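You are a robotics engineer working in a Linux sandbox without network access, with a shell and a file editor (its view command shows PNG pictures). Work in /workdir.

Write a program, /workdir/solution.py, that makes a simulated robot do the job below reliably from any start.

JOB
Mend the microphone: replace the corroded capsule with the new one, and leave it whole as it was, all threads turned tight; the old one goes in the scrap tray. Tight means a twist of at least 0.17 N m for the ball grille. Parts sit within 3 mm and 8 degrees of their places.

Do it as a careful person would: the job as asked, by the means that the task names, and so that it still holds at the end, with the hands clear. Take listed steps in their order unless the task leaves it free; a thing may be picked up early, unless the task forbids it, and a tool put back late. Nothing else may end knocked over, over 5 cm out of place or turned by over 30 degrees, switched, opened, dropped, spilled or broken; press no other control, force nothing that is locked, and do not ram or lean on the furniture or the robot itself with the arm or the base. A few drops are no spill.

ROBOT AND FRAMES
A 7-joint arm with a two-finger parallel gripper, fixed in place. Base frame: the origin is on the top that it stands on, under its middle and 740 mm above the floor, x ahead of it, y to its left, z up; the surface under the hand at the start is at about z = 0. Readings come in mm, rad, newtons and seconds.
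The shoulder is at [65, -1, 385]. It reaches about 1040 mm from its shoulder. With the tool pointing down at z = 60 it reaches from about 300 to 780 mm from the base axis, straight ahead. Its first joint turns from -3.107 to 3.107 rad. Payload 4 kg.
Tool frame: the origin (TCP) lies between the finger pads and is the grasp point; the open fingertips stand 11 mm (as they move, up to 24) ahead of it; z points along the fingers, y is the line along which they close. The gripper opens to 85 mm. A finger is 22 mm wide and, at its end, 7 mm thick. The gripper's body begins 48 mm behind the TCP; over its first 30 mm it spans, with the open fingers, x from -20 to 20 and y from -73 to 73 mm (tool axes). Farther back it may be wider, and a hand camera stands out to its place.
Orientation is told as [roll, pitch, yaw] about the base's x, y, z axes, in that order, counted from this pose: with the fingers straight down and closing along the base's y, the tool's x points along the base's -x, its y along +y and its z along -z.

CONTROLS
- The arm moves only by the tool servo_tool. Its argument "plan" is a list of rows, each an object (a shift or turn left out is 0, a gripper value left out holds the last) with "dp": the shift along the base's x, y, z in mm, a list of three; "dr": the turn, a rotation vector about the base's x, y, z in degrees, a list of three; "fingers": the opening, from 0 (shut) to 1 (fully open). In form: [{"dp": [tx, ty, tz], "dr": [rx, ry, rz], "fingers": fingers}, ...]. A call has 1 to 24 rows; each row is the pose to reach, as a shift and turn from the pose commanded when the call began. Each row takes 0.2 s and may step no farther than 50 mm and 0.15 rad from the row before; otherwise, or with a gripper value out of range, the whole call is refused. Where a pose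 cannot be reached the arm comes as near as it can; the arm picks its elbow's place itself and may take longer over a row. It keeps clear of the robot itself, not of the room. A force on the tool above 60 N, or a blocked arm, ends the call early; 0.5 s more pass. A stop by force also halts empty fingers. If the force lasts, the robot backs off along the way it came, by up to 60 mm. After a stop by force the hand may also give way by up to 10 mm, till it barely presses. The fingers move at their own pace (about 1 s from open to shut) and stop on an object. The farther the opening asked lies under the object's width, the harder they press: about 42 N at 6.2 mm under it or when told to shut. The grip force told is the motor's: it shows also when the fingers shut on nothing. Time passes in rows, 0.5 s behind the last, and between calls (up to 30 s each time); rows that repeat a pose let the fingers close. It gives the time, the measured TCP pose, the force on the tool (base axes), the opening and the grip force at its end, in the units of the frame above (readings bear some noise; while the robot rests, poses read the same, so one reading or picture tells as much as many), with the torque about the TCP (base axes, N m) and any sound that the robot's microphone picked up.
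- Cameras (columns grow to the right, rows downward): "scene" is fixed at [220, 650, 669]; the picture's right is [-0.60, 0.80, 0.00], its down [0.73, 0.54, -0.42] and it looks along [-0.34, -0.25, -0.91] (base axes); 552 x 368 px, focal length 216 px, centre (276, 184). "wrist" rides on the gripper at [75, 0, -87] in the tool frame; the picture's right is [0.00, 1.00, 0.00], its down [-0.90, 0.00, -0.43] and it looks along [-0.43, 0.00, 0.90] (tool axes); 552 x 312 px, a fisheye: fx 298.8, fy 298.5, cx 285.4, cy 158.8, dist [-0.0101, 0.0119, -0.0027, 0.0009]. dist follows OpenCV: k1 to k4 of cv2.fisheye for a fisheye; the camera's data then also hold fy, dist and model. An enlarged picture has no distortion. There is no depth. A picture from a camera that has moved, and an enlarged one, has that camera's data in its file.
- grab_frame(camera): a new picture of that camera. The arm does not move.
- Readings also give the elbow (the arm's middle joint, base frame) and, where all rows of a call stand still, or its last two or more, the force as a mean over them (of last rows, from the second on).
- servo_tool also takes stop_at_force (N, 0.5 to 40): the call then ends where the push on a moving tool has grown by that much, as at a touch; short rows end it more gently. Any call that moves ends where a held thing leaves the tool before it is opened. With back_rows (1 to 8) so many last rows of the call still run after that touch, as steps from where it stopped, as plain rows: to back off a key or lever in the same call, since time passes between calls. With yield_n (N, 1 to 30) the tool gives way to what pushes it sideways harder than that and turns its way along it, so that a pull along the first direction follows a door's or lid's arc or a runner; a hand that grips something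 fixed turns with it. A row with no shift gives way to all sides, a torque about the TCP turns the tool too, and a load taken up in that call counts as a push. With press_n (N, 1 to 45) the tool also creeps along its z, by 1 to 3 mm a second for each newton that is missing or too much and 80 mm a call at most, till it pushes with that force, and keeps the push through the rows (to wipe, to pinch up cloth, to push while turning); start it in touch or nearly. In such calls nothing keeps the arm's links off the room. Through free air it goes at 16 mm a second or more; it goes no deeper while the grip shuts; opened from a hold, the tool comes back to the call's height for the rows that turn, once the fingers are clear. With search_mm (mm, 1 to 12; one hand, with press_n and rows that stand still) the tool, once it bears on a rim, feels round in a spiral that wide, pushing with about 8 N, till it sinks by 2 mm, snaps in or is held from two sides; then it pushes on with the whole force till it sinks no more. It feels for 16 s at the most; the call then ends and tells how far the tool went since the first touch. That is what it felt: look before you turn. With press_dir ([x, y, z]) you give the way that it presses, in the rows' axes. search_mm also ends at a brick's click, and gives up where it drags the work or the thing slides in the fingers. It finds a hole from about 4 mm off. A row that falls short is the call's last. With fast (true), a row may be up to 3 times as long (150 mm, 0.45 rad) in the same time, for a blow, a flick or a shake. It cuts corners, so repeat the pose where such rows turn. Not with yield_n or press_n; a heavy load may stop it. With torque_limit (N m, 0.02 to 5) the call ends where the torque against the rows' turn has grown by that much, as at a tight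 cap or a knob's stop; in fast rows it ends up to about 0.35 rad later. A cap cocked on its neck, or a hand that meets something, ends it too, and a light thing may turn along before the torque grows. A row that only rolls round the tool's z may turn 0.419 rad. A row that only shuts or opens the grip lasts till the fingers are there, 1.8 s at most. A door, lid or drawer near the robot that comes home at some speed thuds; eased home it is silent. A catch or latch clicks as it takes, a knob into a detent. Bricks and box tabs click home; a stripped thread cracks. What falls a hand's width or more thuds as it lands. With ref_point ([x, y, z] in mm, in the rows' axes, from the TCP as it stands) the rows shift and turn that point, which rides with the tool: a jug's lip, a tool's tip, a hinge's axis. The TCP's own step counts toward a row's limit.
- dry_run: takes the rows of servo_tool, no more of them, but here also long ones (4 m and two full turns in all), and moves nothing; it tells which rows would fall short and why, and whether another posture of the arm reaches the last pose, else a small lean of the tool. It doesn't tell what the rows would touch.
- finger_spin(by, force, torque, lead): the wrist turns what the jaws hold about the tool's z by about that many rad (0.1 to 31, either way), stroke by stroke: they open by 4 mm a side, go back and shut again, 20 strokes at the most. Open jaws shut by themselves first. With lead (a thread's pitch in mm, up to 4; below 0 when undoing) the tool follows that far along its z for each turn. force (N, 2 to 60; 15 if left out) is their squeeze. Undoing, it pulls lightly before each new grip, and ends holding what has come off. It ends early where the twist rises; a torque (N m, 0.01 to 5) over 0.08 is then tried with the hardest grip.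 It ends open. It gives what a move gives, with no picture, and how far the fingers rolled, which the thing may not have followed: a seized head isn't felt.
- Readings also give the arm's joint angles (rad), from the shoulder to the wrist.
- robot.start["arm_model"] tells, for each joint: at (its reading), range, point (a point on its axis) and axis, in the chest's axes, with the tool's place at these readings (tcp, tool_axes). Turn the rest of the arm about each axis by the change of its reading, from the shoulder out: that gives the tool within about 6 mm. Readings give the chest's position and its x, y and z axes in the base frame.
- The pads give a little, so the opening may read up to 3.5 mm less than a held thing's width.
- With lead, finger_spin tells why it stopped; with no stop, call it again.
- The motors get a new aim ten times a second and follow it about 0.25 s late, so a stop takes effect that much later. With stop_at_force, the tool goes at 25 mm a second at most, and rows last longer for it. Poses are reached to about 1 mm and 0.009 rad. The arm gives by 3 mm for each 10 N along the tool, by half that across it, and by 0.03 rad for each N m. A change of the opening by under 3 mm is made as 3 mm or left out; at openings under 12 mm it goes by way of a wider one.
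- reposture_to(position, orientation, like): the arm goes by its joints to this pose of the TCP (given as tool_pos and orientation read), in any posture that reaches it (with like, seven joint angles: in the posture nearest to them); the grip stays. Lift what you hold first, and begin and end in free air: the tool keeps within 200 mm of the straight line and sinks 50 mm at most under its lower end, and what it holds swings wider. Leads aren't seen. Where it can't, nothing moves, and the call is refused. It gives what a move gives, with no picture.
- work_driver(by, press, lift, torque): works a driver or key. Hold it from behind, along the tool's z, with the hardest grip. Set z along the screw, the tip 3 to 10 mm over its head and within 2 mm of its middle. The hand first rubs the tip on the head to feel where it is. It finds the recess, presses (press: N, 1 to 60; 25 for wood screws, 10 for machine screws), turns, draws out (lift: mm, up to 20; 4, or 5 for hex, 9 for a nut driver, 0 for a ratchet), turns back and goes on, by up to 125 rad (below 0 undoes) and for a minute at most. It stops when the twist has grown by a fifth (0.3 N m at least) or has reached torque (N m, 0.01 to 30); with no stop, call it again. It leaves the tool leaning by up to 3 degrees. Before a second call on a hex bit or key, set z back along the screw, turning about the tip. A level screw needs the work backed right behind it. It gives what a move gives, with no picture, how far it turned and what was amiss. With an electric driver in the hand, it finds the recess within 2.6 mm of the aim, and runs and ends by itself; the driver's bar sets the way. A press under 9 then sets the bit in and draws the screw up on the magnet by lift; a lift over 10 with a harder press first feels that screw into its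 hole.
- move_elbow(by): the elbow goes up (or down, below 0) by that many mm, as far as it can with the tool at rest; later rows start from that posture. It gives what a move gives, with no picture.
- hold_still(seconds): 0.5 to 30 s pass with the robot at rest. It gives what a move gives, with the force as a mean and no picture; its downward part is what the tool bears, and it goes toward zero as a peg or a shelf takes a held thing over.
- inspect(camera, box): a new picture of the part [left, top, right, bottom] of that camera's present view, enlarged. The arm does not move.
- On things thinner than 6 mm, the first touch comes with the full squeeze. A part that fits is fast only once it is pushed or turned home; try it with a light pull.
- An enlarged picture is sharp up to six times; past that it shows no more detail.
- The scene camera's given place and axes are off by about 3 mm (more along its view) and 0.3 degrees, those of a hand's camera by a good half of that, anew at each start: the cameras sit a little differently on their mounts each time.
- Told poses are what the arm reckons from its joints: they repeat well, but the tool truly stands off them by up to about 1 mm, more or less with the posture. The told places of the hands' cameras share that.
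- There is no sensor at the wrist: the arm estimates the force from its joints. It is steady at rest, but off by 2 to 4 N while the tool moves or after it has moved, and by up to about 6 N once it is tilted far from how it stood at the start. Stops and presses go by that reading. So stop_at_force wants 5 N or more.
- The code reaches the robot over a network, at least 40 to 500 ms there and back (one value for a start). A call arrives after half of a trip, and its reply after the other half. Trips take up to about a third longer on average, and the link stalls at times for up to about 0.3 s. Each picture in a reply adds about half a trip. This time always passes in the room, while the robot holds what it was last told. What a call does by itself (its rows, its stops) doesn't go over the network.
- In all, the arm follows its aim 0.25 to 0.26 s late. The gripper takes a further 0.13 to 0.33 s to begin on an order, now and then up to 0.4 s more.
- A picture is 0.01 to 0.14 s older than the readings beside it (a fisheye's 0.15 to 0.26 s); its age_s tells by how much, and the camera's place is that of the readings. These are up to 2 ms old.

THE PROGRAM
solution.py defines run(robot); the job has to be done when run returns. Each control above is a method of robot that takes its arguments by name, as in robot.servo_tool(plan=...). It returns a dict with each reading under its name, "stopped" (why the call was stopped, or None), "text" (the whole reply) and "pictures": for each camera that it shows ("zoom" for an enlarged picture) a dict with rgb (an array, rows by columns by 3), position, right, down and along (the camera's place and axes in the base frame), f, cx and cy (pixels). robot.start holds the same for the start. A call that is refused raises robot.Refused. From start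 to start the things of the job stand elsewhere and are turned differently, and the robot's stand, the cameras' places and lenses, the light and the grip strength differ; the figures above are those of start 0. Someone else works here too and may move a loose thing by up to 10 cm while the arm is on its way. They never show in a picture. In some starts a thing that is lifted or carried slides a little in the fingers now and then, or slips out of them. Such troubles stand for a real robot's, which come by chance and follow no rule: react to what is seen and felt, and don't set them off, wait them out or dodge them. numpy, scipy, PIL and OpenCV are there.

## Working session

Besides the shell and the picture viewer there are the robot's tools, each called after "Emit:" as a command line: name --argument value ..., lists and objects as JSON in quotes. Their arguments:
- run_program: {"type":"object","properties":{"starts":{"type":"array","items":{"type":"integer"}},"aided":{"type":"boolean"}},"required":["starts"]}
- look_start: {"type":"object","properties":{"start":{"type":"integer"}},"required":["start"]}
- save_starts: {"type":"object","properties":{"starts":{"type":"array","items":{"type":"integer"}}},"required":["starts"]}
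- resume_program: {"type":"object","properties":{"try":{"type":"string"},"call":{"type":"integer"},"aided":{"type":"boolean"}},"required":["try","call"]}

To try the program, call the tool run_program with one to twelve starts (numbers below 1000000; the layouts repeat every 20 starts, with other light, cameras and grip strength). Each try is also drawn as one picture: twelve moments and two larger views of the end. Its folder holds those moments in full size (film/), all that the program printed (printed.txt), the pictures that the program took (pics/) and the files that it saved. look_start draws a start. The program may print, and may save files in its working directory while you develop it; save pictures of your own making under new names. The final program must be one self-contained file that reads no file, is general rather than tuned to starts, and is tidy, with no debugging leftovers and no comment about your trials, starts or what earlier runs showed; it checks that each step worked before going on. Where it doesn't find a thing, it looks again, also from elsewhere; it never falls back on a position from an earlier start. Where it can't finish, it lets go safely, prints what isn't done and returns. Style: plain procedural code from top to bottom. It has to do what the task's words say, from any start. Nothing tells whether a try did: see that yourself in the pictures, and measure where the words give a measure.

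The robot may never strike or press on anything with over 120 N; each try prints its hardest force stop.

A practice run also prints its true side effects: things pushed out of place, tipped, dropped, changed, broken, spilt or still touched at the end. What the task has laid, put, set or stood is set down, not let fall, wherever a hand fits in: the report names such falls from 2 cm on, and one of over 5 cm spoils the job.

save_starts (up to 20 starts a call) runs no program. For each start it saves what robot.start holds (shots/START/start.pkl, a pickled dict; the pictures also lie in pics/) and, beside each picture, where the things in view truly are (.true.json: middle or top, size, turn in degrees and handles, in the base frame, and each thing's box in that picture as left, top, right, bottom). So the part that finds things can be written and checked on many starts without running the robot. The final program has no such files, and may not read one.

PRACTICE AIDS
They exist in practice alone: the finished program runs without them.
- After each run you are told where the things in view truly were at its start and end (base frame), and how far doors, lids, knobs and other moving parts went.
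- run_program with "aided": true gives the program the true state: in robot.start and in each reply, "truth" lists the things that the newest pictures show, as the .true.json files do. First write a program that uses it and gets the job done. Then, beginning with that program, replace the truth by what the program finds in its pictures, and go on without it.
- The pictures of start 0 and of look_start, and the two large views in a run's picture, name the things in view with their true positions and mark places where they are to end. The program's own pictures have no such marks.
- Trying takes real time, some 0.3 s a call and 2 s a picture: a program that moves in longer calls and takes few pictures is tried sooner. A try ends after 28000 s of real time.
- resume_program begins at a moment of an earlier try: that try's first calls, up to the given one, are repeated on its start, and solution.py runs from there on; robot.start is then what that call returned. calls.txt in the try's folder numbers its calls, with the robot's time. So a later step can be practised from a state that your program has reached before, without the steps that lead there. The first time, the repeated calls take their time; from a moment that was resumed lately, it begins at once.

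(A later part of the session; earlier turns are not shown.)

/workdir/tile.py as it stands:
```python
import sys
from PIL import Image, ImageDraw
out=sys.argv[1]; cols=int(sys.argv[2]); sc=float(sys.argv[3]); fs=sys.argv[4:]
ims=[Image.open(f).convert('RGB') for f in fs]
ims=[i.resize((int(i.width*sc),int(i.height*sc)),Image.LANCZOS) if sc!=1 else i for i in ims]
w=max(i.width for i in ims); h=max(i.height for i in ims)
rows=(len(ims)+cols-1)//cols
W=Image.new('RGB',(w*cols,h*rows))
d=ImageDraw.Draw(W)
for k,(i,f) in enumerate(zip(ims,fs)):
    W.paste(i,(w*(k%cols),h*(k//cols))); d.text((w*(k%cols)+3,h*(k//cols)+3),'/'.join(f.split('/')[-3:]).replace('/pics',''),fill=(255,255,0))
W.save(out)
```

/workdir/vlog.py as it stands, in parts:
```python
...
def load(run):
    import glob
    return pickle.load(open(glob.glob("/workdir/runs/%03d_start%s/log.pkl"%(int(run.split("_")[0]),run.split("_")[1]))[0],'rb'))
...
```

```bash
cd /workdir && cat > pr.sh <<'E'
# usage: pr.sh RUN START [grep -v pattern]
sed -e 's/array(//g; s/np.float64(//g; s/\])/]/g' -e "s/('seen-belief',/s-b/; s/('true-belief',/t-b/" /workdir/runs/$(printf %03d $1)_start$2/printed.txt | grep -v "${3:-ZZZ}" | cut -c1-${4:-190}
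E
sh pr.sh 24 9 | head -12; sh pr.sh 24 0 | head -120
```

```text
   REFUSED reposture_to it found no way there; nothing moved
   REFUSED reposture_to it found no way there; nothing moved
Setback: the arm did not get there.
#7 t9 withdraw [] q [ 2.5  0.9  1.6  1.4 -0.9  1.7  1.9]
   REFUSED reposture_to it found no way there; nothing moved
   REFUSED reposture_to it found no way there; nothing moved
#12 t13 take_stock [] q [ 2.5  0.9  1.5  1.5 -0.9  1.6  2.7]
   REFUSED reposture_to it found no way there; nothing moved
   REFUSED reposture_to it found no way there; nothing moved
Setback: the arm did not get there.
#19 t19 withdraw [] q [ 2.5  0.9  1.5  1.5 -0.9  1.6  2.7]
   REFUSED reposture_to it found no way there; nothing moved
   #1 t3 reposture_to  |   [96.1, 565.8, 359.8] [-1.6, -0.6, -1.2] 85.0
   calib [100.2 568.7   0. ] [ 0.3 -0.2  1. ] [-0.2 -0.3  0.1] 9
   tray [189.9 817.    0. ]
   cand new capsule [([225.0, 394.0, 12.0], 150, 90)]
#20 t30 take_off [] q [ 1.3  0.9 -0.4  1.1  0.3  1.2  2.2]
   top#24 grille [100.1 569.1 145.7] tilt 0.4 sh 0.97 | true ([100.0, 570.0, 145.0], 0)
   #30 t122 finger_spin  |  -12.758 [100.2, 569.9, 150.8] [-0.5, -0.9, -1.2] 64.0
   #31 t159 finger_spin it has come off its thread and is still held |  -6.283 [100.1, 570.1, 156.6] [0.7, -0.5, -1.7] 51.1
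   held#33 grille w 51.1 s-b [ 0.9, -0.6, -0.8], 'turn 0.0') t-b [-0.3, -0.6, -0.8], 'tilt', 0, 0)
#33 t162 set_down [] q [ 1.1  1.  -0.9  1.3  0.8  1.2  2.8]
   spot [-25. 549.   0.] 99 0 6.7
   held#40 grille w 51.1 s-b [ 0.4, -0.6,  0.1], 'turn 0.0') t-b [ 1.9, -0.5, -0.1], 'tilt', 0, 0)
#44 t180 take_off [] q [ 1.6  1.  -0.2  1.4  0.2  0.7 -0.2]
   top#48 filter [100.3 570.  144.2] tilt 0.4 sh 1.00 | true ([100.0, 570.0, 143.0], 0)
   #54 t195 servo_tool stopped in row 5: the held thing left the tool; the commanded pose is now the measured one |   [100.7, 569.0, 187.4] [-0.3, -0.5, -0.6] 27.6
   held#55 filter w 27.6 s-b [ 0.8, -0.6, 12.4], 'turn -0.0') t-b [ 1.1, -1.2, 12.9], 'tilt', 0, 0)
   #56 t196 servo_tool stopped in row 2: the held thing left the tool; the commanded pose is now the measured one |   [99.9, 570.0, 186.7] [-0.7, -1.3, -0.9] 27.3
   held#57 filter w 27.3 s-b [ 0. , -0.6, -0.4], 'turn 0.0') t-b [ 1. , -0.5, -2. ], 'tilt', 0, 3)
   #58 t198 servo_tool stopped in row 2: the held thing left the tool; the commanded pose is now the measured one |   [102.6, 569.7, 186.8] [-0.3, -0.3, -0.7] 31.1
   held#59 filter w 31.1 s-b [ 0.8, -0.9, -0. ], 'turn 0.0') t-b [ 1.6, -1.7, -0.5], 'tilt', 0, 5)
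   held#61 filter w 31.8 s-b [ 0.4, -0.8, -0.9], 'turn -0.0') t-b [ 1.5, -1.2, -2.2], 'tilt', 0, 6)
#61 t200 set_down [] q [ 1.4  0.8 -0.2  1.3  0.2  1.  -0.1]
   spot [230. 564.   0.] 73 0 6.8
   held#68 filter w 31.8 s-b [-0. , -0.7, -0.4], 'turn -0.0') t-b [ 2.3, -1.7, -2.1], 'tilt', 0, 6)
#72 t214 take_off [] q [ 1.2  1.  -0.1  1.3  0.1  0.8 -0.1]
   top#76 old capsule [100.5 569.9 132. ] tilt 0.5 sh 0.97 | true ([100.0, 570.0, 131.0], 0)
   #84 t229 servo_tool  | pop  [100.2, 571.9, 161.0] [0.6, 1.8, 1.8] 24.1
   held#90 old capsule w 23.4 s-b [ 0.3, -0.7,  1.2], 'turn -6.4') t-b [ 0. , -0.5,  1.9], 'tilt', 0, 7)
#90 t235 put_in_tray [] q [ 1.4  0.9 -0.2  1.3  0.2  1.  -0.1]
   held#97 old capsule w 23.4 s-b [ 0.2, -0.8,  1.3], 'turn -0.0') t-b [ 0.7, -1.1,  2.5], 'tilt', 23, 23)
   rest#103 old capsule [180.5 790.7  16.3] tilt 88.5 sh 1.00 | true ([181.0, 792.0, 16.0], 90)
#103 t249 pick_up ['new capsule'] q [ 1.3  1.1 -0.1  1.1  0.2  0.5 -0.1]
   grip new capsule turn (330, -45, 42.0, 2.5, 4.1) bearing 67
   rest#108 new capsule None | true ([172.0, 421.0, 12.0], 90)
#108 t259 survey [] q [ 1.9  1.1  0.4  1.6  0.4  0.9 -2.4]
   tray [192.4 819.    0. ]
   cand new capsule [([171.0, 420.0, 12.0], 150, 90), ([-39.0, 565.0, 18.0], 0, 0), ([-34.0, 530.0, 18.0], 0, 0)]
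   grip new capsule turn (150, 45, 42.0, 2.5, 5.7)) bearing 75
   rest#123 new capsule [172.6 420.3  11.9] tilt 90.0 sh 0.95 | true ([172.0, 421.0, 12.0], 90)
   grip new capsule turn None bearing 75
   grip new capsule any (141, 0, 42.0, 2.5, 2.5)) bearing 75
   rest#127 new capsule [171.6 420.4  11.9] tilt 90.0 sh 0.94 | true ([172.0, 421.0, 12.0], 90)
   held#134 new capsule w 23.4 s-b [ 0.7, -0.7, -0.2], 'turn -0.0') t-b [ 0.6, -0.2,  0.2], 'tilt', 90, 90)
#135 t304 set_down [] q [ 1.   1.  -0.5  1.9  0.9  0.6  0.4]
   spot [201. 460.   0.] -17 0 10.4
   held#141 new capsule w 23.4 s-b [ 0.7, -0.7, -0.1], 'turn 0.0') t-b [-0.6, -2. ,  0.3], 'tilt', 90, 90)
#145 t320 pick_up ['new capsule'] q [ 1.3  0.9  0.1  1.7 -0.1  0.5 -1.5]
   grip new capsule turn (163, -45, 42.0, 2.5, 4.0)) bearing 73
   rest#151 new capsule [199.3 459.8  11.9] tilt 90.0 sh 0.90 | true ([200.0, 461.0, 12.0], 90)
   held#158 new capsule w 23.4 s-b [ 0.9, -0.4,  0.1], 'turn -0.0') t-b [1.2, 0.8, 0.7], 'tilt', 90, 90)
#159 t340 set_down [] q [ 0.2  1.6 -1.2  1.5  0.7  1.   1.5]
   spot [201. 460.   0.] -17 45 9.2
   held#165 new capsule w 23.4 s-b [ 1. , -0.4,  0. ], 'turn -0.0') t-b [-0.5, -1.5,  0.2], 'tilt', 0, 1)
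#169 t356 pick_up ['new capsule'] q [ 0.5  1.2 -0.5  1.5 -0.3  0.9 -0.9]
   grip new capsule straight (73, 0, 42.0, 2.5, 0.8)) bearing 73
   rest#175 new capsule [201.3 460.2  18.5] tilt 0.0 sh 0.94 | true ([201.0, 461.0, 19.0], 0)
   held#181 new capsule w 23.4 s-b [ 1.6, -0.5, -0.4], 'turn -0.0') t-b [ 2.1, -1. , -0.3], 'tilt', 0, 1)
#182 t373 bring_over [] q [ 1.1  0.9 -0.3  1.7  0.5  0.6 -0.4]
   held#186 new capsule w 23.4 s-b [ 1.7, -0.5, -0.4], 'turn -0.0') t-b [ 2. , -0.7, -0.3], 'tilt', 0, 1)
   seated#187 socket [100.4 569.6 124. ] tilt 0.0 sh 1.00 | true None
   held#189 new capsule w 23.4 s-b [ 1.6, -0.5, -0.4], 'turn -0.0') t-b [ 1.6, -1. , -0.1], 'tilt', 0, 1)
   held#194 new capsule w 23.4 s-b [ 1.7, -0.5, -0.4], 'turn -0.0') t-b [ 1.3, -1. , -0.1], 'tilt', 0, 1)
   sink over 0.9 [100.9 568.4 151.4] [-1.2, -1.4, 2.9]
   top#199 new capsule [100.4 570.5 133. ] tilt 0.5 sh 0.95 | true ([100.0, 570.0, 132.0], 0)
#199 t391 press_capsule [] q [ 1.4  0.8 -0.2  1.3  0.1  1.  -0.1]
   #215 t408 servo_tool  | snap  [100.3, 568.7, 172.6] [-1.2, -3.2, 28.0] 0.0
   top#221 new capsule [100.5 569.8 131.7] tilt 0.5 sh 0.96 | true ([100.0, 570.0, 131.0], 0)
#221 t414 pick_up ['filter'] q [ 1.4  0.8 -0.2  1.3  0.1  1.  -0.1]
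   grip filter straight (73, 0, 50.2, 2.5, 0.8)) bearing 73
   rest#226 filter [229.6 563.1  12. ] tilt 0.0 sh 1.00 | true ([229.0, 564.0, 12.0], 0)
   held#233 filter w 30.8 s-b [ 1.3, -0.7,  0.3], 'turn 0.0') t-b [ 1.7, -1.3,  0.5], 'tilt', 0, 0)
#234 t430 bring_over [] q [ 1.2  1.1 -0.1  1.3  0.1  0.8 -0.1]
   held#237 filter w 30.8 s-b [ 1.2, -0.6,  0.4], 'turn 0.0') t-b [ 1.1, -1.2,  0.6], 'tilt', 0, 0)
   seated#238 new capsule [100.1 569.3 131. ] tilt 0.0 sh 0.95 | true ([100.0, 570.0, 131.0], 0)
   held#240 filter w 30.8 s-b [ 1.2, -0.6,  0.4], 'turn 0.0') t-b [ 1.6, -0.9,  0.4], 'tilt', 0, 0)
   held#244 filter w 31.8 s-b [ 1.6, -0.6, -0.1], 'turn 0.0') t-b [ 1.2, -0.4,  0.5], 'tilt', 0, 0)
   sink over 0.5 [100.3 568.5 157.5] [-0.3, -1.5, -0.3]
   top#249 filter [100.3 570.6 144.3] tilt 0.2 sh 1.00 | true ([100.0, 571.0, 143.0], 0)
#249 t445 pick_up ['grille'] q [ 1.4  0.8 -0.2  1.3  0.1  1.  -0.1]
   grip grille straight (39, 0, 70.0, 2.5, 1.4)) bearing 99
   rest#254 grille [-24.9 548.8  27. ] tilt 0.0 sh 0.92 | true ([-26.0, 550.0, 27.0], 0)
   held#259 grille w 50.8 s-b [ 1.1, -0.7,  0. ], 'turn 0.0') t-b [ 1.2, -1.3,  0.2], 'tilt', 0, 0)
#260 t462 bring_over [] q [ 1.7  1.   0.   1.4 -0.   0.7 -1. ]
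   #261 t464 servo_tool stopped in row 6: the held thing left the tool; the commanded pose is now the measured one |   [-24.8, 548.5, 173.7] [-0.6, -1.2, 0.0] 25.5
Setback: the grille is no longer in the fingers.
#261 t464 withdraw [] q [ 1.7  0.8  0.   1.4 -0.   0.9 -1. ]
#263 t466 take_stock [] q [ 1.7  0.6  0.   1.2 -0.   1.3 -1. ]
   top#266 grille None | true ([58.0, 353.0, 27.0], 0)
   top#267 filter [100.2 570.3 144.3] tilt 0.3 sh 1.00 | true ([100.0, 571.0, 143.0], 0)
#267 t470 survey [] q [ 1.4  0.8 -0.2  1.3  0.1  1.1 -0.1]
   tray [191.8 818.2   0. ]
   cand grille [([60.0, 354.0, 27.0], 90, 145), ([75.0, 549.0, 27.0], 0, 0), ([125.0, 589.0, 27.0], 0, 0)]
#276 t488 pick_up ['grille'] q [ 1.2  0.8 -0.7  1.1  0.5  1.4  2.1]
   grip grille turn None bearing 90
   grip grille any (90, 20, 70.0, 2.5, 3.2)) bearing 90
   rest#281 grille [ 58.4 352.   27. ] tilt 0.0 sh 0.88 | true ([58.0, 353.0, 27.0], 0)
   grip grille straight None bearing 90
   grip grille any (90, 20, 70.0, 2.5, 3.3)) bearing 90
   rest#287 grille [ 58.  352.2  27. ] tilt 0.0 sh 0.91 | true ([58.0, 353.0, 27.0], 0)
   held#294 grille w 51.1 s-b [ 1.5, -0.7, -0.7], 'turn -0.0') t-b [ 1.8, -1.4, -0.3], 'tilt', 0, 0)
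#295 t536 set_down [] q [ 1.5  0.9 -0.1  1.8  0.1  0.8 -0.1]
   spot [-25. 504.   0.] 100 20 8.0
   held#301 grille w 50.8 s-b [ 1.6, -0.7, -0.7], 'turn 0.0') t-b [ 1.8, -1.4, -0.4], 'tilt', 0, 0)
#305 t548 pick_up ['grille'] q [ 1.7  1.1 -0.2  1.1  0.2  1.2 -0.1]
   grip grille straight (99, 0, 70.0, 2.5, 0.8)) bearing 99
   rest#311 grille [-24.5 505.2  27. ] tilt 0.0 sh 0.87 | true ([-25.0, 506.0, 27.0], 0)
   held#318 grille w 50.8 s-b [ 1.6, -0.5,  0.1], 'turn 0.0') t-b [ 2.7, -0.2,  0.4], 'tilt', 0, 0)
#319 t565 bring_over [] q [ 1.6  1.  -0.2  1.6  0.3  0.6 -0.3]
   held#322 grille w 50.8 s-b [ 1.8, -0.6, -0.1], 'turn 0.0') t-b [ 1.9, -0.7,  0.5], 'tilt', 0, 0)
   seated#323 filter [100.1 569.5 143. ] tilt 0.0 sh 1.00 | true ([100.0, 571.0, 143.0], 0)
   held#325 grille w 50.8 s-b [ 1.8, -0.6, -0. ], 'turn 0.0') t-b [ 2.5, -0.5,  0.5], 'tilt', 0, 0)
   held#331 grille w 50.0 s-b [ 1.3, -0.6,  0.3], 'turn 0.0') t-b [ 1.9, -0.5,  0.6], 'tilt', 0, 0)
   sink over 3.6 [100.4 567.6 150.4] [0.0, -0.1, 2.0]
   top#336 grille [100.1 569.3 148.4] tilt 0.4 sh 0.96 | true ([100.0, 570.0, 148.0], 0)
   top#339 grille [100.1 569.2 148.8] tilt 0.4 sh 0.96 | true ([100.0, 570.0, 148.0], 0)
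#342 t592 screw_on [] q [ 1.4  0.9 -0.2  1.3  0.2  0.9 -0.2]
   #343 t645 finger_spin  |  10.996 [100.5, 569.7, 149.3] [-0.1, -0.2, -0.3] 73.8
   #344 t690 finger_spin the twist at the wrist rose to the torque asked for |  7.173 [100.2, 569.5, 149.2] [-0.7, -0.6, -0.6] 73.8
   twist 0.57
   top#354 grille [100.  569.2 145.4] tilt 0.3 sh 0.98 | true ([100.0, 570.0, 145.0], 0)
```

View /workdir/runs/024_start9/film.png

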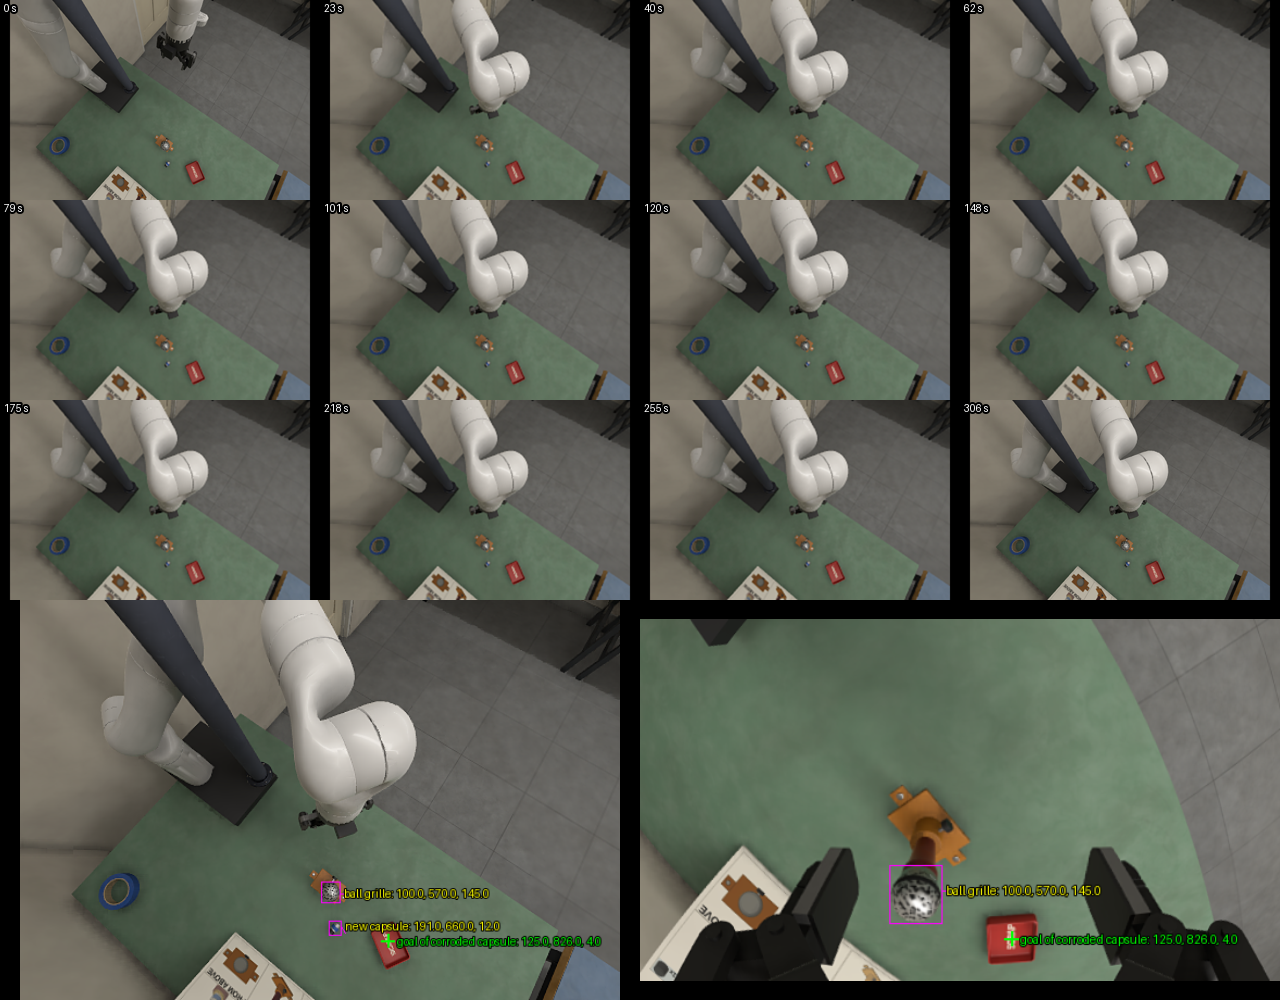

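```bash
cd /workdir && ls -d runs/*start9; for r in runs/01[89]_start9 runs/02[01]_start9; do [ -d $r ] && echo == $r && cut -c1-230 $r/printed.txt | head -20 && sed -n '/^def run(robot):/,$p' $r/solution.py | tail -22 | cut -c1-200; done
```

```text
runs/022_start9
runs/024_start9
```

```bash
cd /workdir && ls -d runs/01[89]* runs/02[01]*; grep -l reposture runs/*/solution.py | head; cat kin.py | head -50; python3 - <<'E'
import pickle
s=pickle.load(open('/workdir/shots/9/start.pkl','rb')); print(s['arm_model']); print({k:v for k,v in s['pictures']['scene'].items() if k!='rgb'})
E
```

```text
runs/018_start1
runs/019_start0
runs/020_start0
runs/021_start0
runs/019_start0/solution.py
runs/024_start0/solution.py
runs/024_start9/solution.py

UPPER_ARM, FOREARM = 420.8, 314.3
def forward(q):
    turn = Rotation.from_euler("ZY", q[:2])
    p = SHOULDER + turn.apply(UP * UPPER_ARM)
    turn = turn * Rotation.from_euler("ZY", [-q[2], q[3]])
    p = p + turn.apply(UP * FOREARM)
    turn = turn * Rotation.from_euler("ZYZ", [-q[4], q[5], np.pi - q[6]])
    return p + turn.apply(UP * WRIST_BACK), turn.as_matrix()
def posture(p, axes):
    wrist = p - axes[:, 2] * WRIST_BACK - SHOULDER
    cosine = (wrist @ wrist - UPPER_ARM ** 2 - FOREARM ** 2) / (2 * UPPER_ARM * FOREARM)
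    elbow = np.arccos(np.clip(cosine, -1, 1))
    swing = np.arctan2(wrist[1], wrist[0])
    pitch = np.arctan2(np.hypot(wrist[0], wrist[1]), wrist[2]) - np.arctan2(FOREARM * np.sin(elbow), UPPER_ARM + FOREARM * np.cos(elbow))
    a, b, c = (Rotation.from_euler("ZY", [swing, pitch + elbow]).inv() * Rotation.from_matrix(axes)).as_euler("ZYZ", degrees=True)
    wrists = np.radians(wrap(np.array([[-a, b, 180 - c], [180 - a, -b, -c]])))
    return np.array([swing, pitch, 0, elbow, *min(wrists, key=lambda w: max(abs(w[0]), abs(w[2])))])
{'at': [2.59181, 0.40457, 0.68242, 1.35158, -0.25203, 1.47219, 1.21649], 'range': [[-3.05433, 3.05433], [-2.19911, 2.19911], [-3.05433, 3.05433], [0.03491, 2.53073], [-3.05433, 3.05433], [-2.04204, 2.04204], [-3.05433, 3.05433]], 'point': [[60.0, 0.0, -128.3], [62.8, 4.6, 0.0], [-4.5, 53.3, 193.4], [-80.8, 94.3, 385.2], [-158.5, 286.5, 363.2], [-195.2, 385.3, 352.7], [-195.4, 385.3, 185.3]], 'axis': [[0.0, 0.0, 1.0], [-0.5224, -0.8527, 0.0], [0.3357, -0.2057, -0.9193], [-0.8998, -0.3589, -0.2483], [0.3452, -0.9334, 0.0983], [-0.9379, -0.3469, -0.0001], [0.0, -0.0001, 1.0]], 'slides': [False, False, False, False, False, False, False], 'tcp': [-195.4, 385.3, 43.2], 'tool_axes': [[-1.0, 0.0002, 0.0], [0.0002, 1.0, 0.0001], [0.0, 0.0001, -1.0]]}
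{'position': array([ 50., 500., 829.]), 'right': array([-0.5941,  0.8044,  0.    ]), 'down': array([ 0.7797,  0.5758, -0.246 ]), 'along': array([-0.1979, -0.1461, -0.9693]), 'f': 212.5, 'cx': 276.0, 'cy': 184.0, 'age_s': 0.105}
```

```bash
cd /workdir && python3 tile.py /tmp/v.png 3 0.85 shots/{9,4,7,0,5,1}/pics/000_scene.png 2>/dev/null || (ls shots/9 shots/9/pics)
```

```text
(no output)
```

View /tmp/v.png

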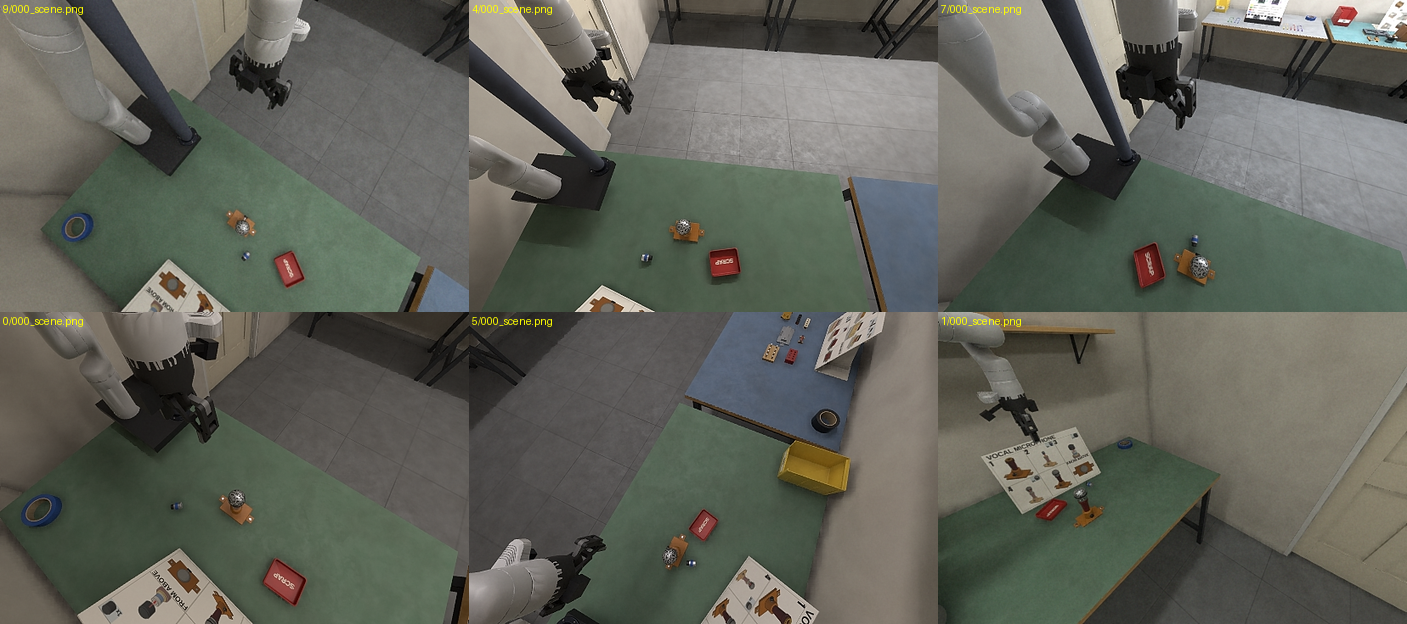

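```bash
cd /workdir && cat p1.py p2.py
```

```text
"""Replace a vocal microphone's capsule and close the microphone again.

Lengths are in mm and angles in degrees, in the base frame unless said otherwise.
A part's pose is its middle and its axis, the unit vector toward its top end.
The hand's attitude is a heading (where its camera side points) and a lean
(about the closing line; above 0 the hand's body leans to the camera side).
"""
from types import SimpleNamespace

import cv2
import numpy as np
from scipy import ndimage
from scipy.optimize import least_squares
from scipy.spatial.transform import Rotation

UP = np.array([0.0, 0.0, 1.0])
TOOL_DOWN = np.diag([-1.0, 1.0, -1.0])
SHOULDER = np.array([60.0, 0.0, 385.0])
WRIST_BACK = 310.0      # from the TCP to the wrist
WRIST_REACH = 712.0     # from the shoulder to the wrist, short of a straight elbow

# Colours as log(red/green), log(blue/green) and log brightness less the mat's: mean, spread.
COLOURS = {
    "mat": ((0.0, 0.0, -0.2), (0.06, 0.06, 0.7)),
    "foam": ((0.2, 0.17, -0.5), (0.08, 0.08, 0.5)),
    "black": ((0.18, 0.15, -1.1), (0.11, 0.11, 0.45)),
    "steel": ((0.2, 0.15, 0.2), (0.1, 0.1, 0.6)),
    "mesh": ((0.2, 0.15, -0.1), (0.1, 0.1, 0.8)),
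    "blue": ((-0.25, 0.7, -0.35), (0.3, 0.25, 0.6)),
    "rust": ((0.55, -0.25, -0.4), (0.2, 0.25, 0.7)),
    "olive": ((0.25, -0.3, -0.6), (0.17, 0.25, 0.7)),
    "brass": ((0.5, -0.9, 0.0), (0.2, 0.5, 0.8)),
    "maroon": ((0.85, 0.15, -0.6), (0.35, 0.15, 0.7)),
}
MAIN_COLOURS = {"new capsule": "blue", "old capsule": "rust", "filter": "foam", "grille": "mesh", "socket": "brass"}


def capsule_profile(shell, band, face):
    return [(0, -18.5, "black", 0), (7.9, -18.5, "black", 1), (8.9, -17.5, "black", 0),
            (8.9, -6.6, shell, 0), (11.9, -6.6, shell, 1), (11.9, -2.5, band, 1), (11.9, 8.4, shell, 1),
            (11.9, 17.3, face, 1), (10.9, 18.5, face, 1), (0, 18.5, None, 0)]


# The parts are turned bodies. A profile lists (radius, height over the middle, colour of the
# surface from there on, whether a line shows there) from the bottom up.
PROFILES = {
    "new capsule": capsule_profile("steel", "blue", "steel"),
    "old capsule": capsule_profile("olive", "rust", "rust"),
    "filter": [(0, -12, "black", 0), (12.5, -12, "foam", 1), (16.1, -12, "foam", 0),
               (16.1, 9.2, "foam", 0), (14.3, 11.8, "foam", 0), (0, 11.8, None, 0)],
    "grille": [(0, -27, "black", 0), (17.5, -27, "steel", 1), (20.5, -27, "steel", 0),
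               (20.5, -18, "mesh", 1), (23.5, -11, "mesh", 0), (25.3, -3.5, "black", 0),
               (26, -3.5, "black", 1), (26, 4.2, "black", 1), (25.3, 4.2, "mesh", 0),
               (23.5, 11, "mesh", 0), (18.5, 20, "mesh", 0), (10, 25, "mesh", 0), (0, 27, None, 0)],
    "socket": [(0, -10, "maroon", 0), (20.5, -10, "maroon", 0), (20.5, -5.7, "maroon", 0),
               (19.8, -5, "maroon", 0), (16.5, -5, "brass", 0), (16.5, -0.5, "brass", 1),
               (16, 0, "brass", 0), (9.7, 0, "black", 1), (0, 0, None, 0)],
}

# How each part is gripped: its width, how far under that the fingers are sent, the point of its
# axis that is taken, how far that lies ahead of the TCP, and its tilt when it lies on its side.
CAPSULE_GRIP = SimpleNamespace(width=24.0, squeeze=85.0, point=4.5, ahead=15.0, lying=90.0)
GRIPS = {
    "new capsule": CAPSULE_GRIP,
    "old capsule": CAPSULE_GRIP,
    "filter": SimpleNamespace(width=32.2, squeeze=1.7, point=2.0, ahead=12.0, lying=90.0),
    "grille": SimpleNamespace(width=52.0, squeeze=85.0, point=0.0, ahead=2.0, lying=77.0),
}

# The height of each part's middle in the microphone as it stands in its holder.
SEATS = {"socket": 124.0, "old capsule": 131.0, "new capsule": 131.0, "filter": 143.0, "grille": 145.0}

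THREAD_PITCH = 1.0
TIGHTEN_TO = 0.45       # N m, well over the 0.17 asked for
SURVEY_HEIGHT = 330.0
CELL = 2.5              # of the maps of the table
MAP_REACH = 500.0       # from the microphone to the maps' edges
ATTEMPTS = 40


class Unfinished(Exception):
    """The job cannot go on."""


class Setback(Exception):
    """A step went wrong in a way that a new attempt may mend."""


# ---------------------------------------------------------------- geometry

def unit(v):
    return v / np.linalg.norm(v, axis=-1, keepdims=True)


def level(heading):
    return np.array([np.cos(np.radians(heading)), np.sin(np.radians(heading)), 0.0])


def heading_of(v):
    return float(np.degrees(np.arctan2(v[1], v[0])))


def tilt_of(axis):
    return float(np.degrees(np.arccos(np.clip(axis[2], -1, 1))))


def axis_at(heading, tilt):
    return level(heading) * np.sin(np.radians(tilt)) + UP * np.cos(np.radians(tilt))


def wrap(angle):
    return (angle + 180.0) % 360.0 - 180.0


def flat(p):
    return np.array([p[0], p[1], 0.0])


def axes_around(axis):
    """Rows: two directions across the axis, and the axis."""
    across = unit(np.cross(axis, UP if abs(axis[2]) < 0.7 else [1.0, 0.0, 0.0]))
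    return np.array([across, np.cross(axis, across), axis])


def project(picture, points):
    d = np.asarray(points) - picture["position"]
    x, y, z = d @ picture["right"], d @ picture["down"], d @ picture["along"]
    if picture.get("model") == "fisheye":
        off = np.hypot(x, y) + 1e-9
        angle = np.arctan2(off, z)
        scale = angle * np.polyval([*picture["dist"][::-1], 1.0], angle ** 2) / off
    else:
        scale = 1.0 / np.maximum(z, 1e-3)
    return np.stack([picture["cx"] + picture["f"] * x * scale,
                     picture["cy"] + picture.get("fy", picture["f"]) * y * scale], -1)


def sample(image, pixels):
    """The image's values at these pixels, and which of them lie inside it."""
    height, width = image.shape[:2]
    u, v = pixels[..., 0], pixels[..., 1]
    inside = (u >= 0) & (u <= width - 1) & (v >= 0) & (v <= height - 1)
    count = u.size
    grid = np.zeros((-(-count // 1024) * 1024, 2), np.float32)
    grid[:count] = np.clip(pixels.reshape(-1, 2), -1, 2000)
    values = cv2.remap(image, grid.reshape(-1, 1024, 2), None, cv2.INTER_LINEAR,
                       borderMode=cv2.BORDER_REPLICATE)
    return values.reshape(len(grid), -1)[:count].reshape(u.shape + image.shape[2:]), inside


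# ---------------------------------------------------------------- the parts' shapes

def corners(name):
    return np.array([row[:2] for row in PROFILES[name]], float)


def seated_top(name):
    return SEATS[name] + corners(name)[-1, 1]


def rest_height(name, axis):
    """How high the middle lies when the part touches the table with its axis so."""
    r, h = corners(name).T
    return float(np.max(r * np.hypot(axis[0], axis[1]) - h * axis[2]))


def in_sight(name, points, eye):
    """Which points of the part its own body does not hide (all in the part's axes)."""
    r, h = corners(name).T
    steps = np.array([0.7, 1.5, 2.5, 4, 6, 9, 13, 18, 24, 32])
    ray = points[:, None] + unit(eye - points)[:, None] * steps[:, None]
    radius = np.interp(ray[..., 2], h + 1e-6 * np.arange(len(h)), r, left=0, right=0)
    return ~np.any(np.hypot(ray[..., 0], ray[..., 1]) < radius - 0.1, axis=1)


def ring(radius, height, angles):
    return np.stack(np.broadcast_arrays(radius * np.cos(angles), radius * np.sin(angles), height), -1)


def facing(start, end, points, eye):
    """Whether the surface between two profile corners faces the eye at these points."""
    normal = (unit(points * [1, 1, 0]) * (end[1] - start[1]) + UP * (start[0] - end[0]))
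    return np.sum(normal * (eye - points), axis=1) > 0


def outline(name, eye):
    """Points and tangents of the lines that the part shows to the eye, in its own axes."""
    profile, shape = PROFILES[name], corners(name)
    points, tangents = [], []
    for i in range(1, len(shape) - 1):
        angles = np.linspace(0, 2 * np.pi, int(shape[i, 0] * 4), endpoint=False)
        circle = ring(*shape[i], angles)
        below, above = facing(shape[i - 1], shape[i], circle, eye), facing(shape[i], shape[i + 1], circle, eye)
        shows = (below | above) if profile[i][3] else (below != above)
        points.append(circle[shows])
        tangents.append(ring(1.0, 0.0, angles[shows] + np.pi / 2))
        (r0, h0), (r1, h1) = shape[i], shape[i + 1]
        if h1 - h0 > 2:
            t = np.linspace(0.1, 0.9, int((h1 - h0) / 1.5))
            cosine = (r0 + (r1 - r0) / (h1 - h0) * (eye[2] - h0)) / (np.hypot(eye[0], eye[1]) + 1e-9)
            for side in (-1, 1) if abs(cosine) < 1 else ():
                angle = np.arctan2(eye[1], eye[0]) + side * np.arccos(cosine)
                points.append(ring(r0 + (r1 - r0) * t, h0 + (h1 - h0) * t, angle))
                tangents.append(np.tile(unit(ring(r1 - r0, h1 - h0, angle)), (len(t), 1)))
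    points, tangents = np.concatenate(points), np.concatenate(tangents)
    seen = in_sight(name, points, eye)
    return points[seen], tangents[seen]


def skin(name, eye):
    """Points of each colour that the part shows to the eye, and points just outside its outline."""
    profile, shape = PROFILES[name], corners(name)
    patches, rim = {}, []
    for start, end, row in zip(shape[:-1], shape[1:], profile):
        length = np.linalg.norm(end - start)
        count = int(length / 2.5)
        for t in (np.arange(count) + 0.5) / max(count, 1):
            radius, height = start + t * (end - start)
            circle = ring(radius, height, np.linspace(0, 2 * np.pi, int(radius * 1.3) + 2, endpoint=False) + t)
            outward = (unit(circle * [1, 1, 0]) * (end[1] - start[1]) + UP * (start[0] - end[0])) / length
            circle = circle[np.sum(outward * unit(eye - circle), axis=1) > 0.3]
            patches.setdefault(row[2], []).append(circle[in_sight(name, circle, eye)])
        rim.append(ring(*end, np.linspace(0, 2 * np.pi, 32, endpoint=False)))
    patches = {colour: np.concatenate(points) for colour, points in patches.items()}
    view = axes_around(unit(eye))
    rim = np.concatenate(rim) - eye
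    rim = eye - rim * (np.linalg.norm(eye) / (rim @ view[2]))[:, None]
    around = ring(1.0, 0.0, np.linspace(0, 2 * np.pi, 36, endpoint=False)) @ view
    edge = np.max(rim @ around.T, axis=0)
    cosines = np.maximum(around @ around.T, 1e-3)
    outside = around * (np.min(edge / cosines, axis=1) + 2.5)[:, None]
    return {colour: points for colour, points in patches.items() if len(points) >= 5}, outside


# ---------------------------------------------------------------- reading pictures

def prepare(picture):
    """Adds 'tint': each pixel's colour in the terms of COLOURS, so whatever the light."""
    blur = max(0.6, picture["f"] / 1100.0)
    log = np.log(cv2.GaussianBlur(picture["rgb"].astype(np.float32), (0, 0), blur) + 6.0)
    tint = np.dstack([log[..., 0] - log[..., 1], log[..., 2] - log[..., 1], log.mean(axis=2)])
    pixels = tint[::3, ::3].reshape(-1, 3)
    mat = np.array([-0.19, -0.18, np.median(pixels[:, 2])])
    for radius in (0.14, 0.08, 0.05):
        green = pixels[np.linalg.norm(pixels[:, :2] - mat[:2], axis=1) < radius]
        if len(green) > 200:
            mat = np.median(green, axis=0)
    picture["tint"] = (tint - mat).astype(np.float32)
    return picture


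def likeness(tint, colour):
    """From 0 to 1, how well the tints go with a colour, or with what the parts stand before."""
    if colour == "ground":
        return np.maximum(likeness(tint, "mat"), np.clip((tint[..., 0] - 0.33) / 0.12, 0, 1))
    mean, spread = np.array(COLOURS[colour], np.float32)
    return 1.0 / (1.0 + (np.sum(((tint - mean) / spread) ** 2, axis=-1) / 4.0) ** 2)


def colour_match(name, picture, middles, axis, only=None):
    """From 0 to 1 for each of these nearby places, how like the part the picture looks there:
    in all its colours and the ground around it, or only in one colour if that one shows."""
    axes = axes_around(axis)
    patches, outside = skin(name, axes @ (picture["position"] - middles.mean(axis=0)))
    total, weights = 0.0, 0.0
    for colour, points in [(only, patches[only])] if only in patches else [*patches.items(), ("ground", outside)]:
        tint, inside = sample(picture["tint"], project(picture, middles[:, None] + points @ axes))
        weight = weights if colour == "ground" else np.sqrt(len(points))
        total = total + weight * np.mean(likeness(tint, colour) * inside, axis=1)
        weights += weight
    return total / weights


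def edge_strength(picture, pixels, normals, half):
    """From 0 to 1, how strongly the picture changes across these pixels."""
    a, inside = sample(picture["tint"], pixels + normals * half)
    b, _ = sample(picture["tint"], pixels - normals * half)
    contrast = np.linalg.norm((a - b) * [2.5, 2.5, 1.0], axis=-1)
    return inside * contrast / (contrast + 0.15)


def drawn(name, picture, middle, axis):
    """The part's lines at a pose: points from its middle, their pixels and normals, pixels per mm."""
    axes = axes_around(axis)
    points, tangents = outline(name, axes @ (picture["position"] - middle))
    points, tangents = points @ axes, tangents @ axes
    pixels = project(picture, middle + points)
    along = unit(project(picture, middle + points + 0.1 * tangents) - pixels)
    scale = np.linalg.norm(project(picture, middle + picture["right"]) - project(picture, middle))
    return points, pixels, along[:, ::-1] * [1, -1], scale


def edge_match(name, picture, middles, axis):
    """From 0 to 1 for each of these nearby places, how well the part's lines meet edges."""
    points, _, normals, scale = drawn(name, picture, middles.mean(axis=0), axis)
    pixels = project(picture, middles[:, None] + points)
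    return edge_strength(picture, pixels, normals, max(1.0, 0.35 * scale)).mean(axis=1)


def fit_edges(name, picture, middle, axis, frame, slack):
    """Draws the part's lines onto the picture's edges. slack tells how far it may shift along
    (mm) and turn about (degrees) each of the frame's columns. Returns its pose, the share of
    the lines that lie on edges, and whether that and its colour show it to be the part."""
    slack = np.concatenate([slack[:3], np.radians(slack[3:])])
    moved, share = np.zeros(6), 0.0
    for reach in (1.6, 1.6, 1.0, 1.0, 0.6, 0.6, 0.45):
        points, pixels, normals, scale = drawn(name, picture, middle, axis)
        offsets = np.linspace(-1, 1, 25) * max(reach, 1.5 / scale)
        strength = edge_strength(picture, pixels[:, None] + normals[:, None] * offsets[:, None] * scale,
                                 normals[:, None], max(0.8, 0.15 * scale))
        votes = strength * np.exp(-0.5 * (offsets / offsets[-1]) ** 2)
        votes = np.maximum(votes - 0.85 * votes.max(axis=1, keepdims=True), 0) * (
            np.abs(offsets - offsets[votes.argmax(axis=1)][:, None]) < 0.4) + 1e-12
        miss = votes @ offsets / votes.sum(axis=1)
        trust = np.clip((strength.max(axis=1) - 0.2) / 0.3, 0, 1)
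        motions = [np.tile(d, (len(points), 1)) for d in frame.T] + [np.cross(d, points) for d in frame.T]
        slopes = np.stack([np.sum((project(picture, middle + points + 0.01 * m) - pixels) * normals, axis=1)
                           for m in motions], 1) / (0.01 * scale)
        step = np.zeros(6)
        for _ in range(4):
            weight = trust / (1 + ((miss - slopes @ step) / (0.35 * reach)) ** 2) ** 2 / 0.6 ** 2
            step = np.linalg.solve(slopes.T @ (slopes * weight[:, None]) + np.diag(slack ** -2.0),
                                   slopes.T @ (weight * miss) - moved / slack ** 2)
        share = float(np.mean((trust > 0.5) & (np.abs(miss - slopes @ step) < 0.22)))
        moved += step
        middle = middle + frame @ step[:3]
        axis = Rotation.from_rotvec(frame @ step[3:]).apply(axis)
    found = share > 0.55 and colour_match(name, picture, middle[None], axis, MAIN_COLOURS[name])[0] > 0.4
    return SimpleNamespace(middle=middle, axis=axis, share=share, found=found)


def grid_around(middle, first, second, reach, step):
    ticks = np.arange(-reach, reach + 1e-6, step)
    return middle + (ticks[:, None, None] * first + ticks[None, :, None] * second).reshape(-1, 3)


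def level_grid(middle, reach, step):
    return grid_around(middle, level(0), level(90), reach, step)


def resting_axes(name, step):
    """The ways in which the part can rest on something flat."""
    tilts = (GRIPS[name].lying, 110.0, 145.0) if name == "grille" else (GRIPS[name].lying,)
    return [UP, -UP] + [axis_at(h, tilt) for tilt in tilts for h in np.arange(0.0, 360.0, step)]


def recognise(name, picture, guesses, slack):
    """The best fit among the guesses, each a level grid of middles with an axis, or None."""
    rough = []
    for middles, axis in guesses:
        score = colour_match(name, picture, middles, axis) + 0.5 * edge_match(name, picture, middles, axis)
        rough.append((score.max(), middles[score.argmax()], axis))
    best, best_score = None, 0.0
    for _, middle, axis in sorted(rough, key=lambda entry: -entry[0])[:8]:
        middles = level_grid(middle, 3.0, 0.5)
        middle = middles[edge_match(name, picture, middles, axis).argmax()]
        fit = fit_edges(name, picture, middle, axis, np.eye(3), slack)
        length = len(drawn(name, picture, fit.middle, fit.axis)[0]) / (8.0 * corners(name)[:, 0].max())
        score = (colour_match(name, picture, fit.middle[None], fit.axis)[0]
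                 + fit.share + 0.25 * length * (2 * fit.share - 1))
        if fit.found and score > best_score:
            best, best_score = fit, score
    return best


def top_view(picture, around, reach, height):
    """The picture's tints on a level square of cells, which cells it shows, and their places."""
    places = level_grid(flat(around) + UP * height, reach, CELL)
    places = places.reshape(int(np.sqrt(len(places))), -1, 3)
    tint, inside = sample(picture["tint"], project(picture, places))
    return tint, inside & ((places - picture["position"]) @ picture["along"] > 0), places


def blobs(mask, places):
    """Each patch of the mask as its cells, its rectangle's middle, long side and short side."""
    labels, count = ndimage.label(ndimage.binary_closing(mask, iterations=2))
    for label in np.flatnonzero(np.bincount(labels.ravel(), minlength=count + 1)[1:] > 150) + 1:
        cells = labels == label
        middle, sides, _ = cv2.minAreaRect(places[cells][:, :2].astype(np.float32))
        yield cells, flat(middle), max(sides), min(sides)


def is_orange(tint):
    return (tint[..., 0] > 0.38) & (tint[..., 0] < 0.95) & (tint[..., 1] < -0.13)


def spot_holders(picture):
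    """Places of orange plates that lie on the mat; those drawn on the leaflet lie on paper."""
    tint, inside, places = top_view(picture, SHOULDER, 950.0, 10.0)
    mat = likeness(tint, "mat") > 0.5
    found = []
    for cells, middle, long, short in blobs(inside & is_orange(tint), places):
        away = ndimage.distance_transform_edt(~cells) * CELL
        on_mat = np.mean(mat[(away > 8) & (away < 25) & inside])
        if 50 < long < 190 and 30 < short < 130 and on_mat > 0.4 and reach_of(middle) > 250:
            found.append((on_mat - abs(long - 115) / 300 - abs(short - 65) / 300, middle))
    return found


def spot_tray(picture, around):
    """The scrap tray's middle and outline, if the picture shows it whole."""
    tint, inside, places = top_view(picture, around, MAP_REACH, 16.0)
    red = inside & (tint[..., 0] > 0.5) & (tint[..., 1] > -0.1)
    for cells, middle, long, short in blobs(red, places):
        if abs(long - 110) < 16 and abs(short - 85) < 16 and cells.sum() * CELL ** 2 > 0.6 * long * short:
            box = cv2.boxPoints(cv2.minAreaRect(places[cells][:, :2].astype(np.float32)))
            return SimpleNamespace(middle=middle, box=box)
    return None
```

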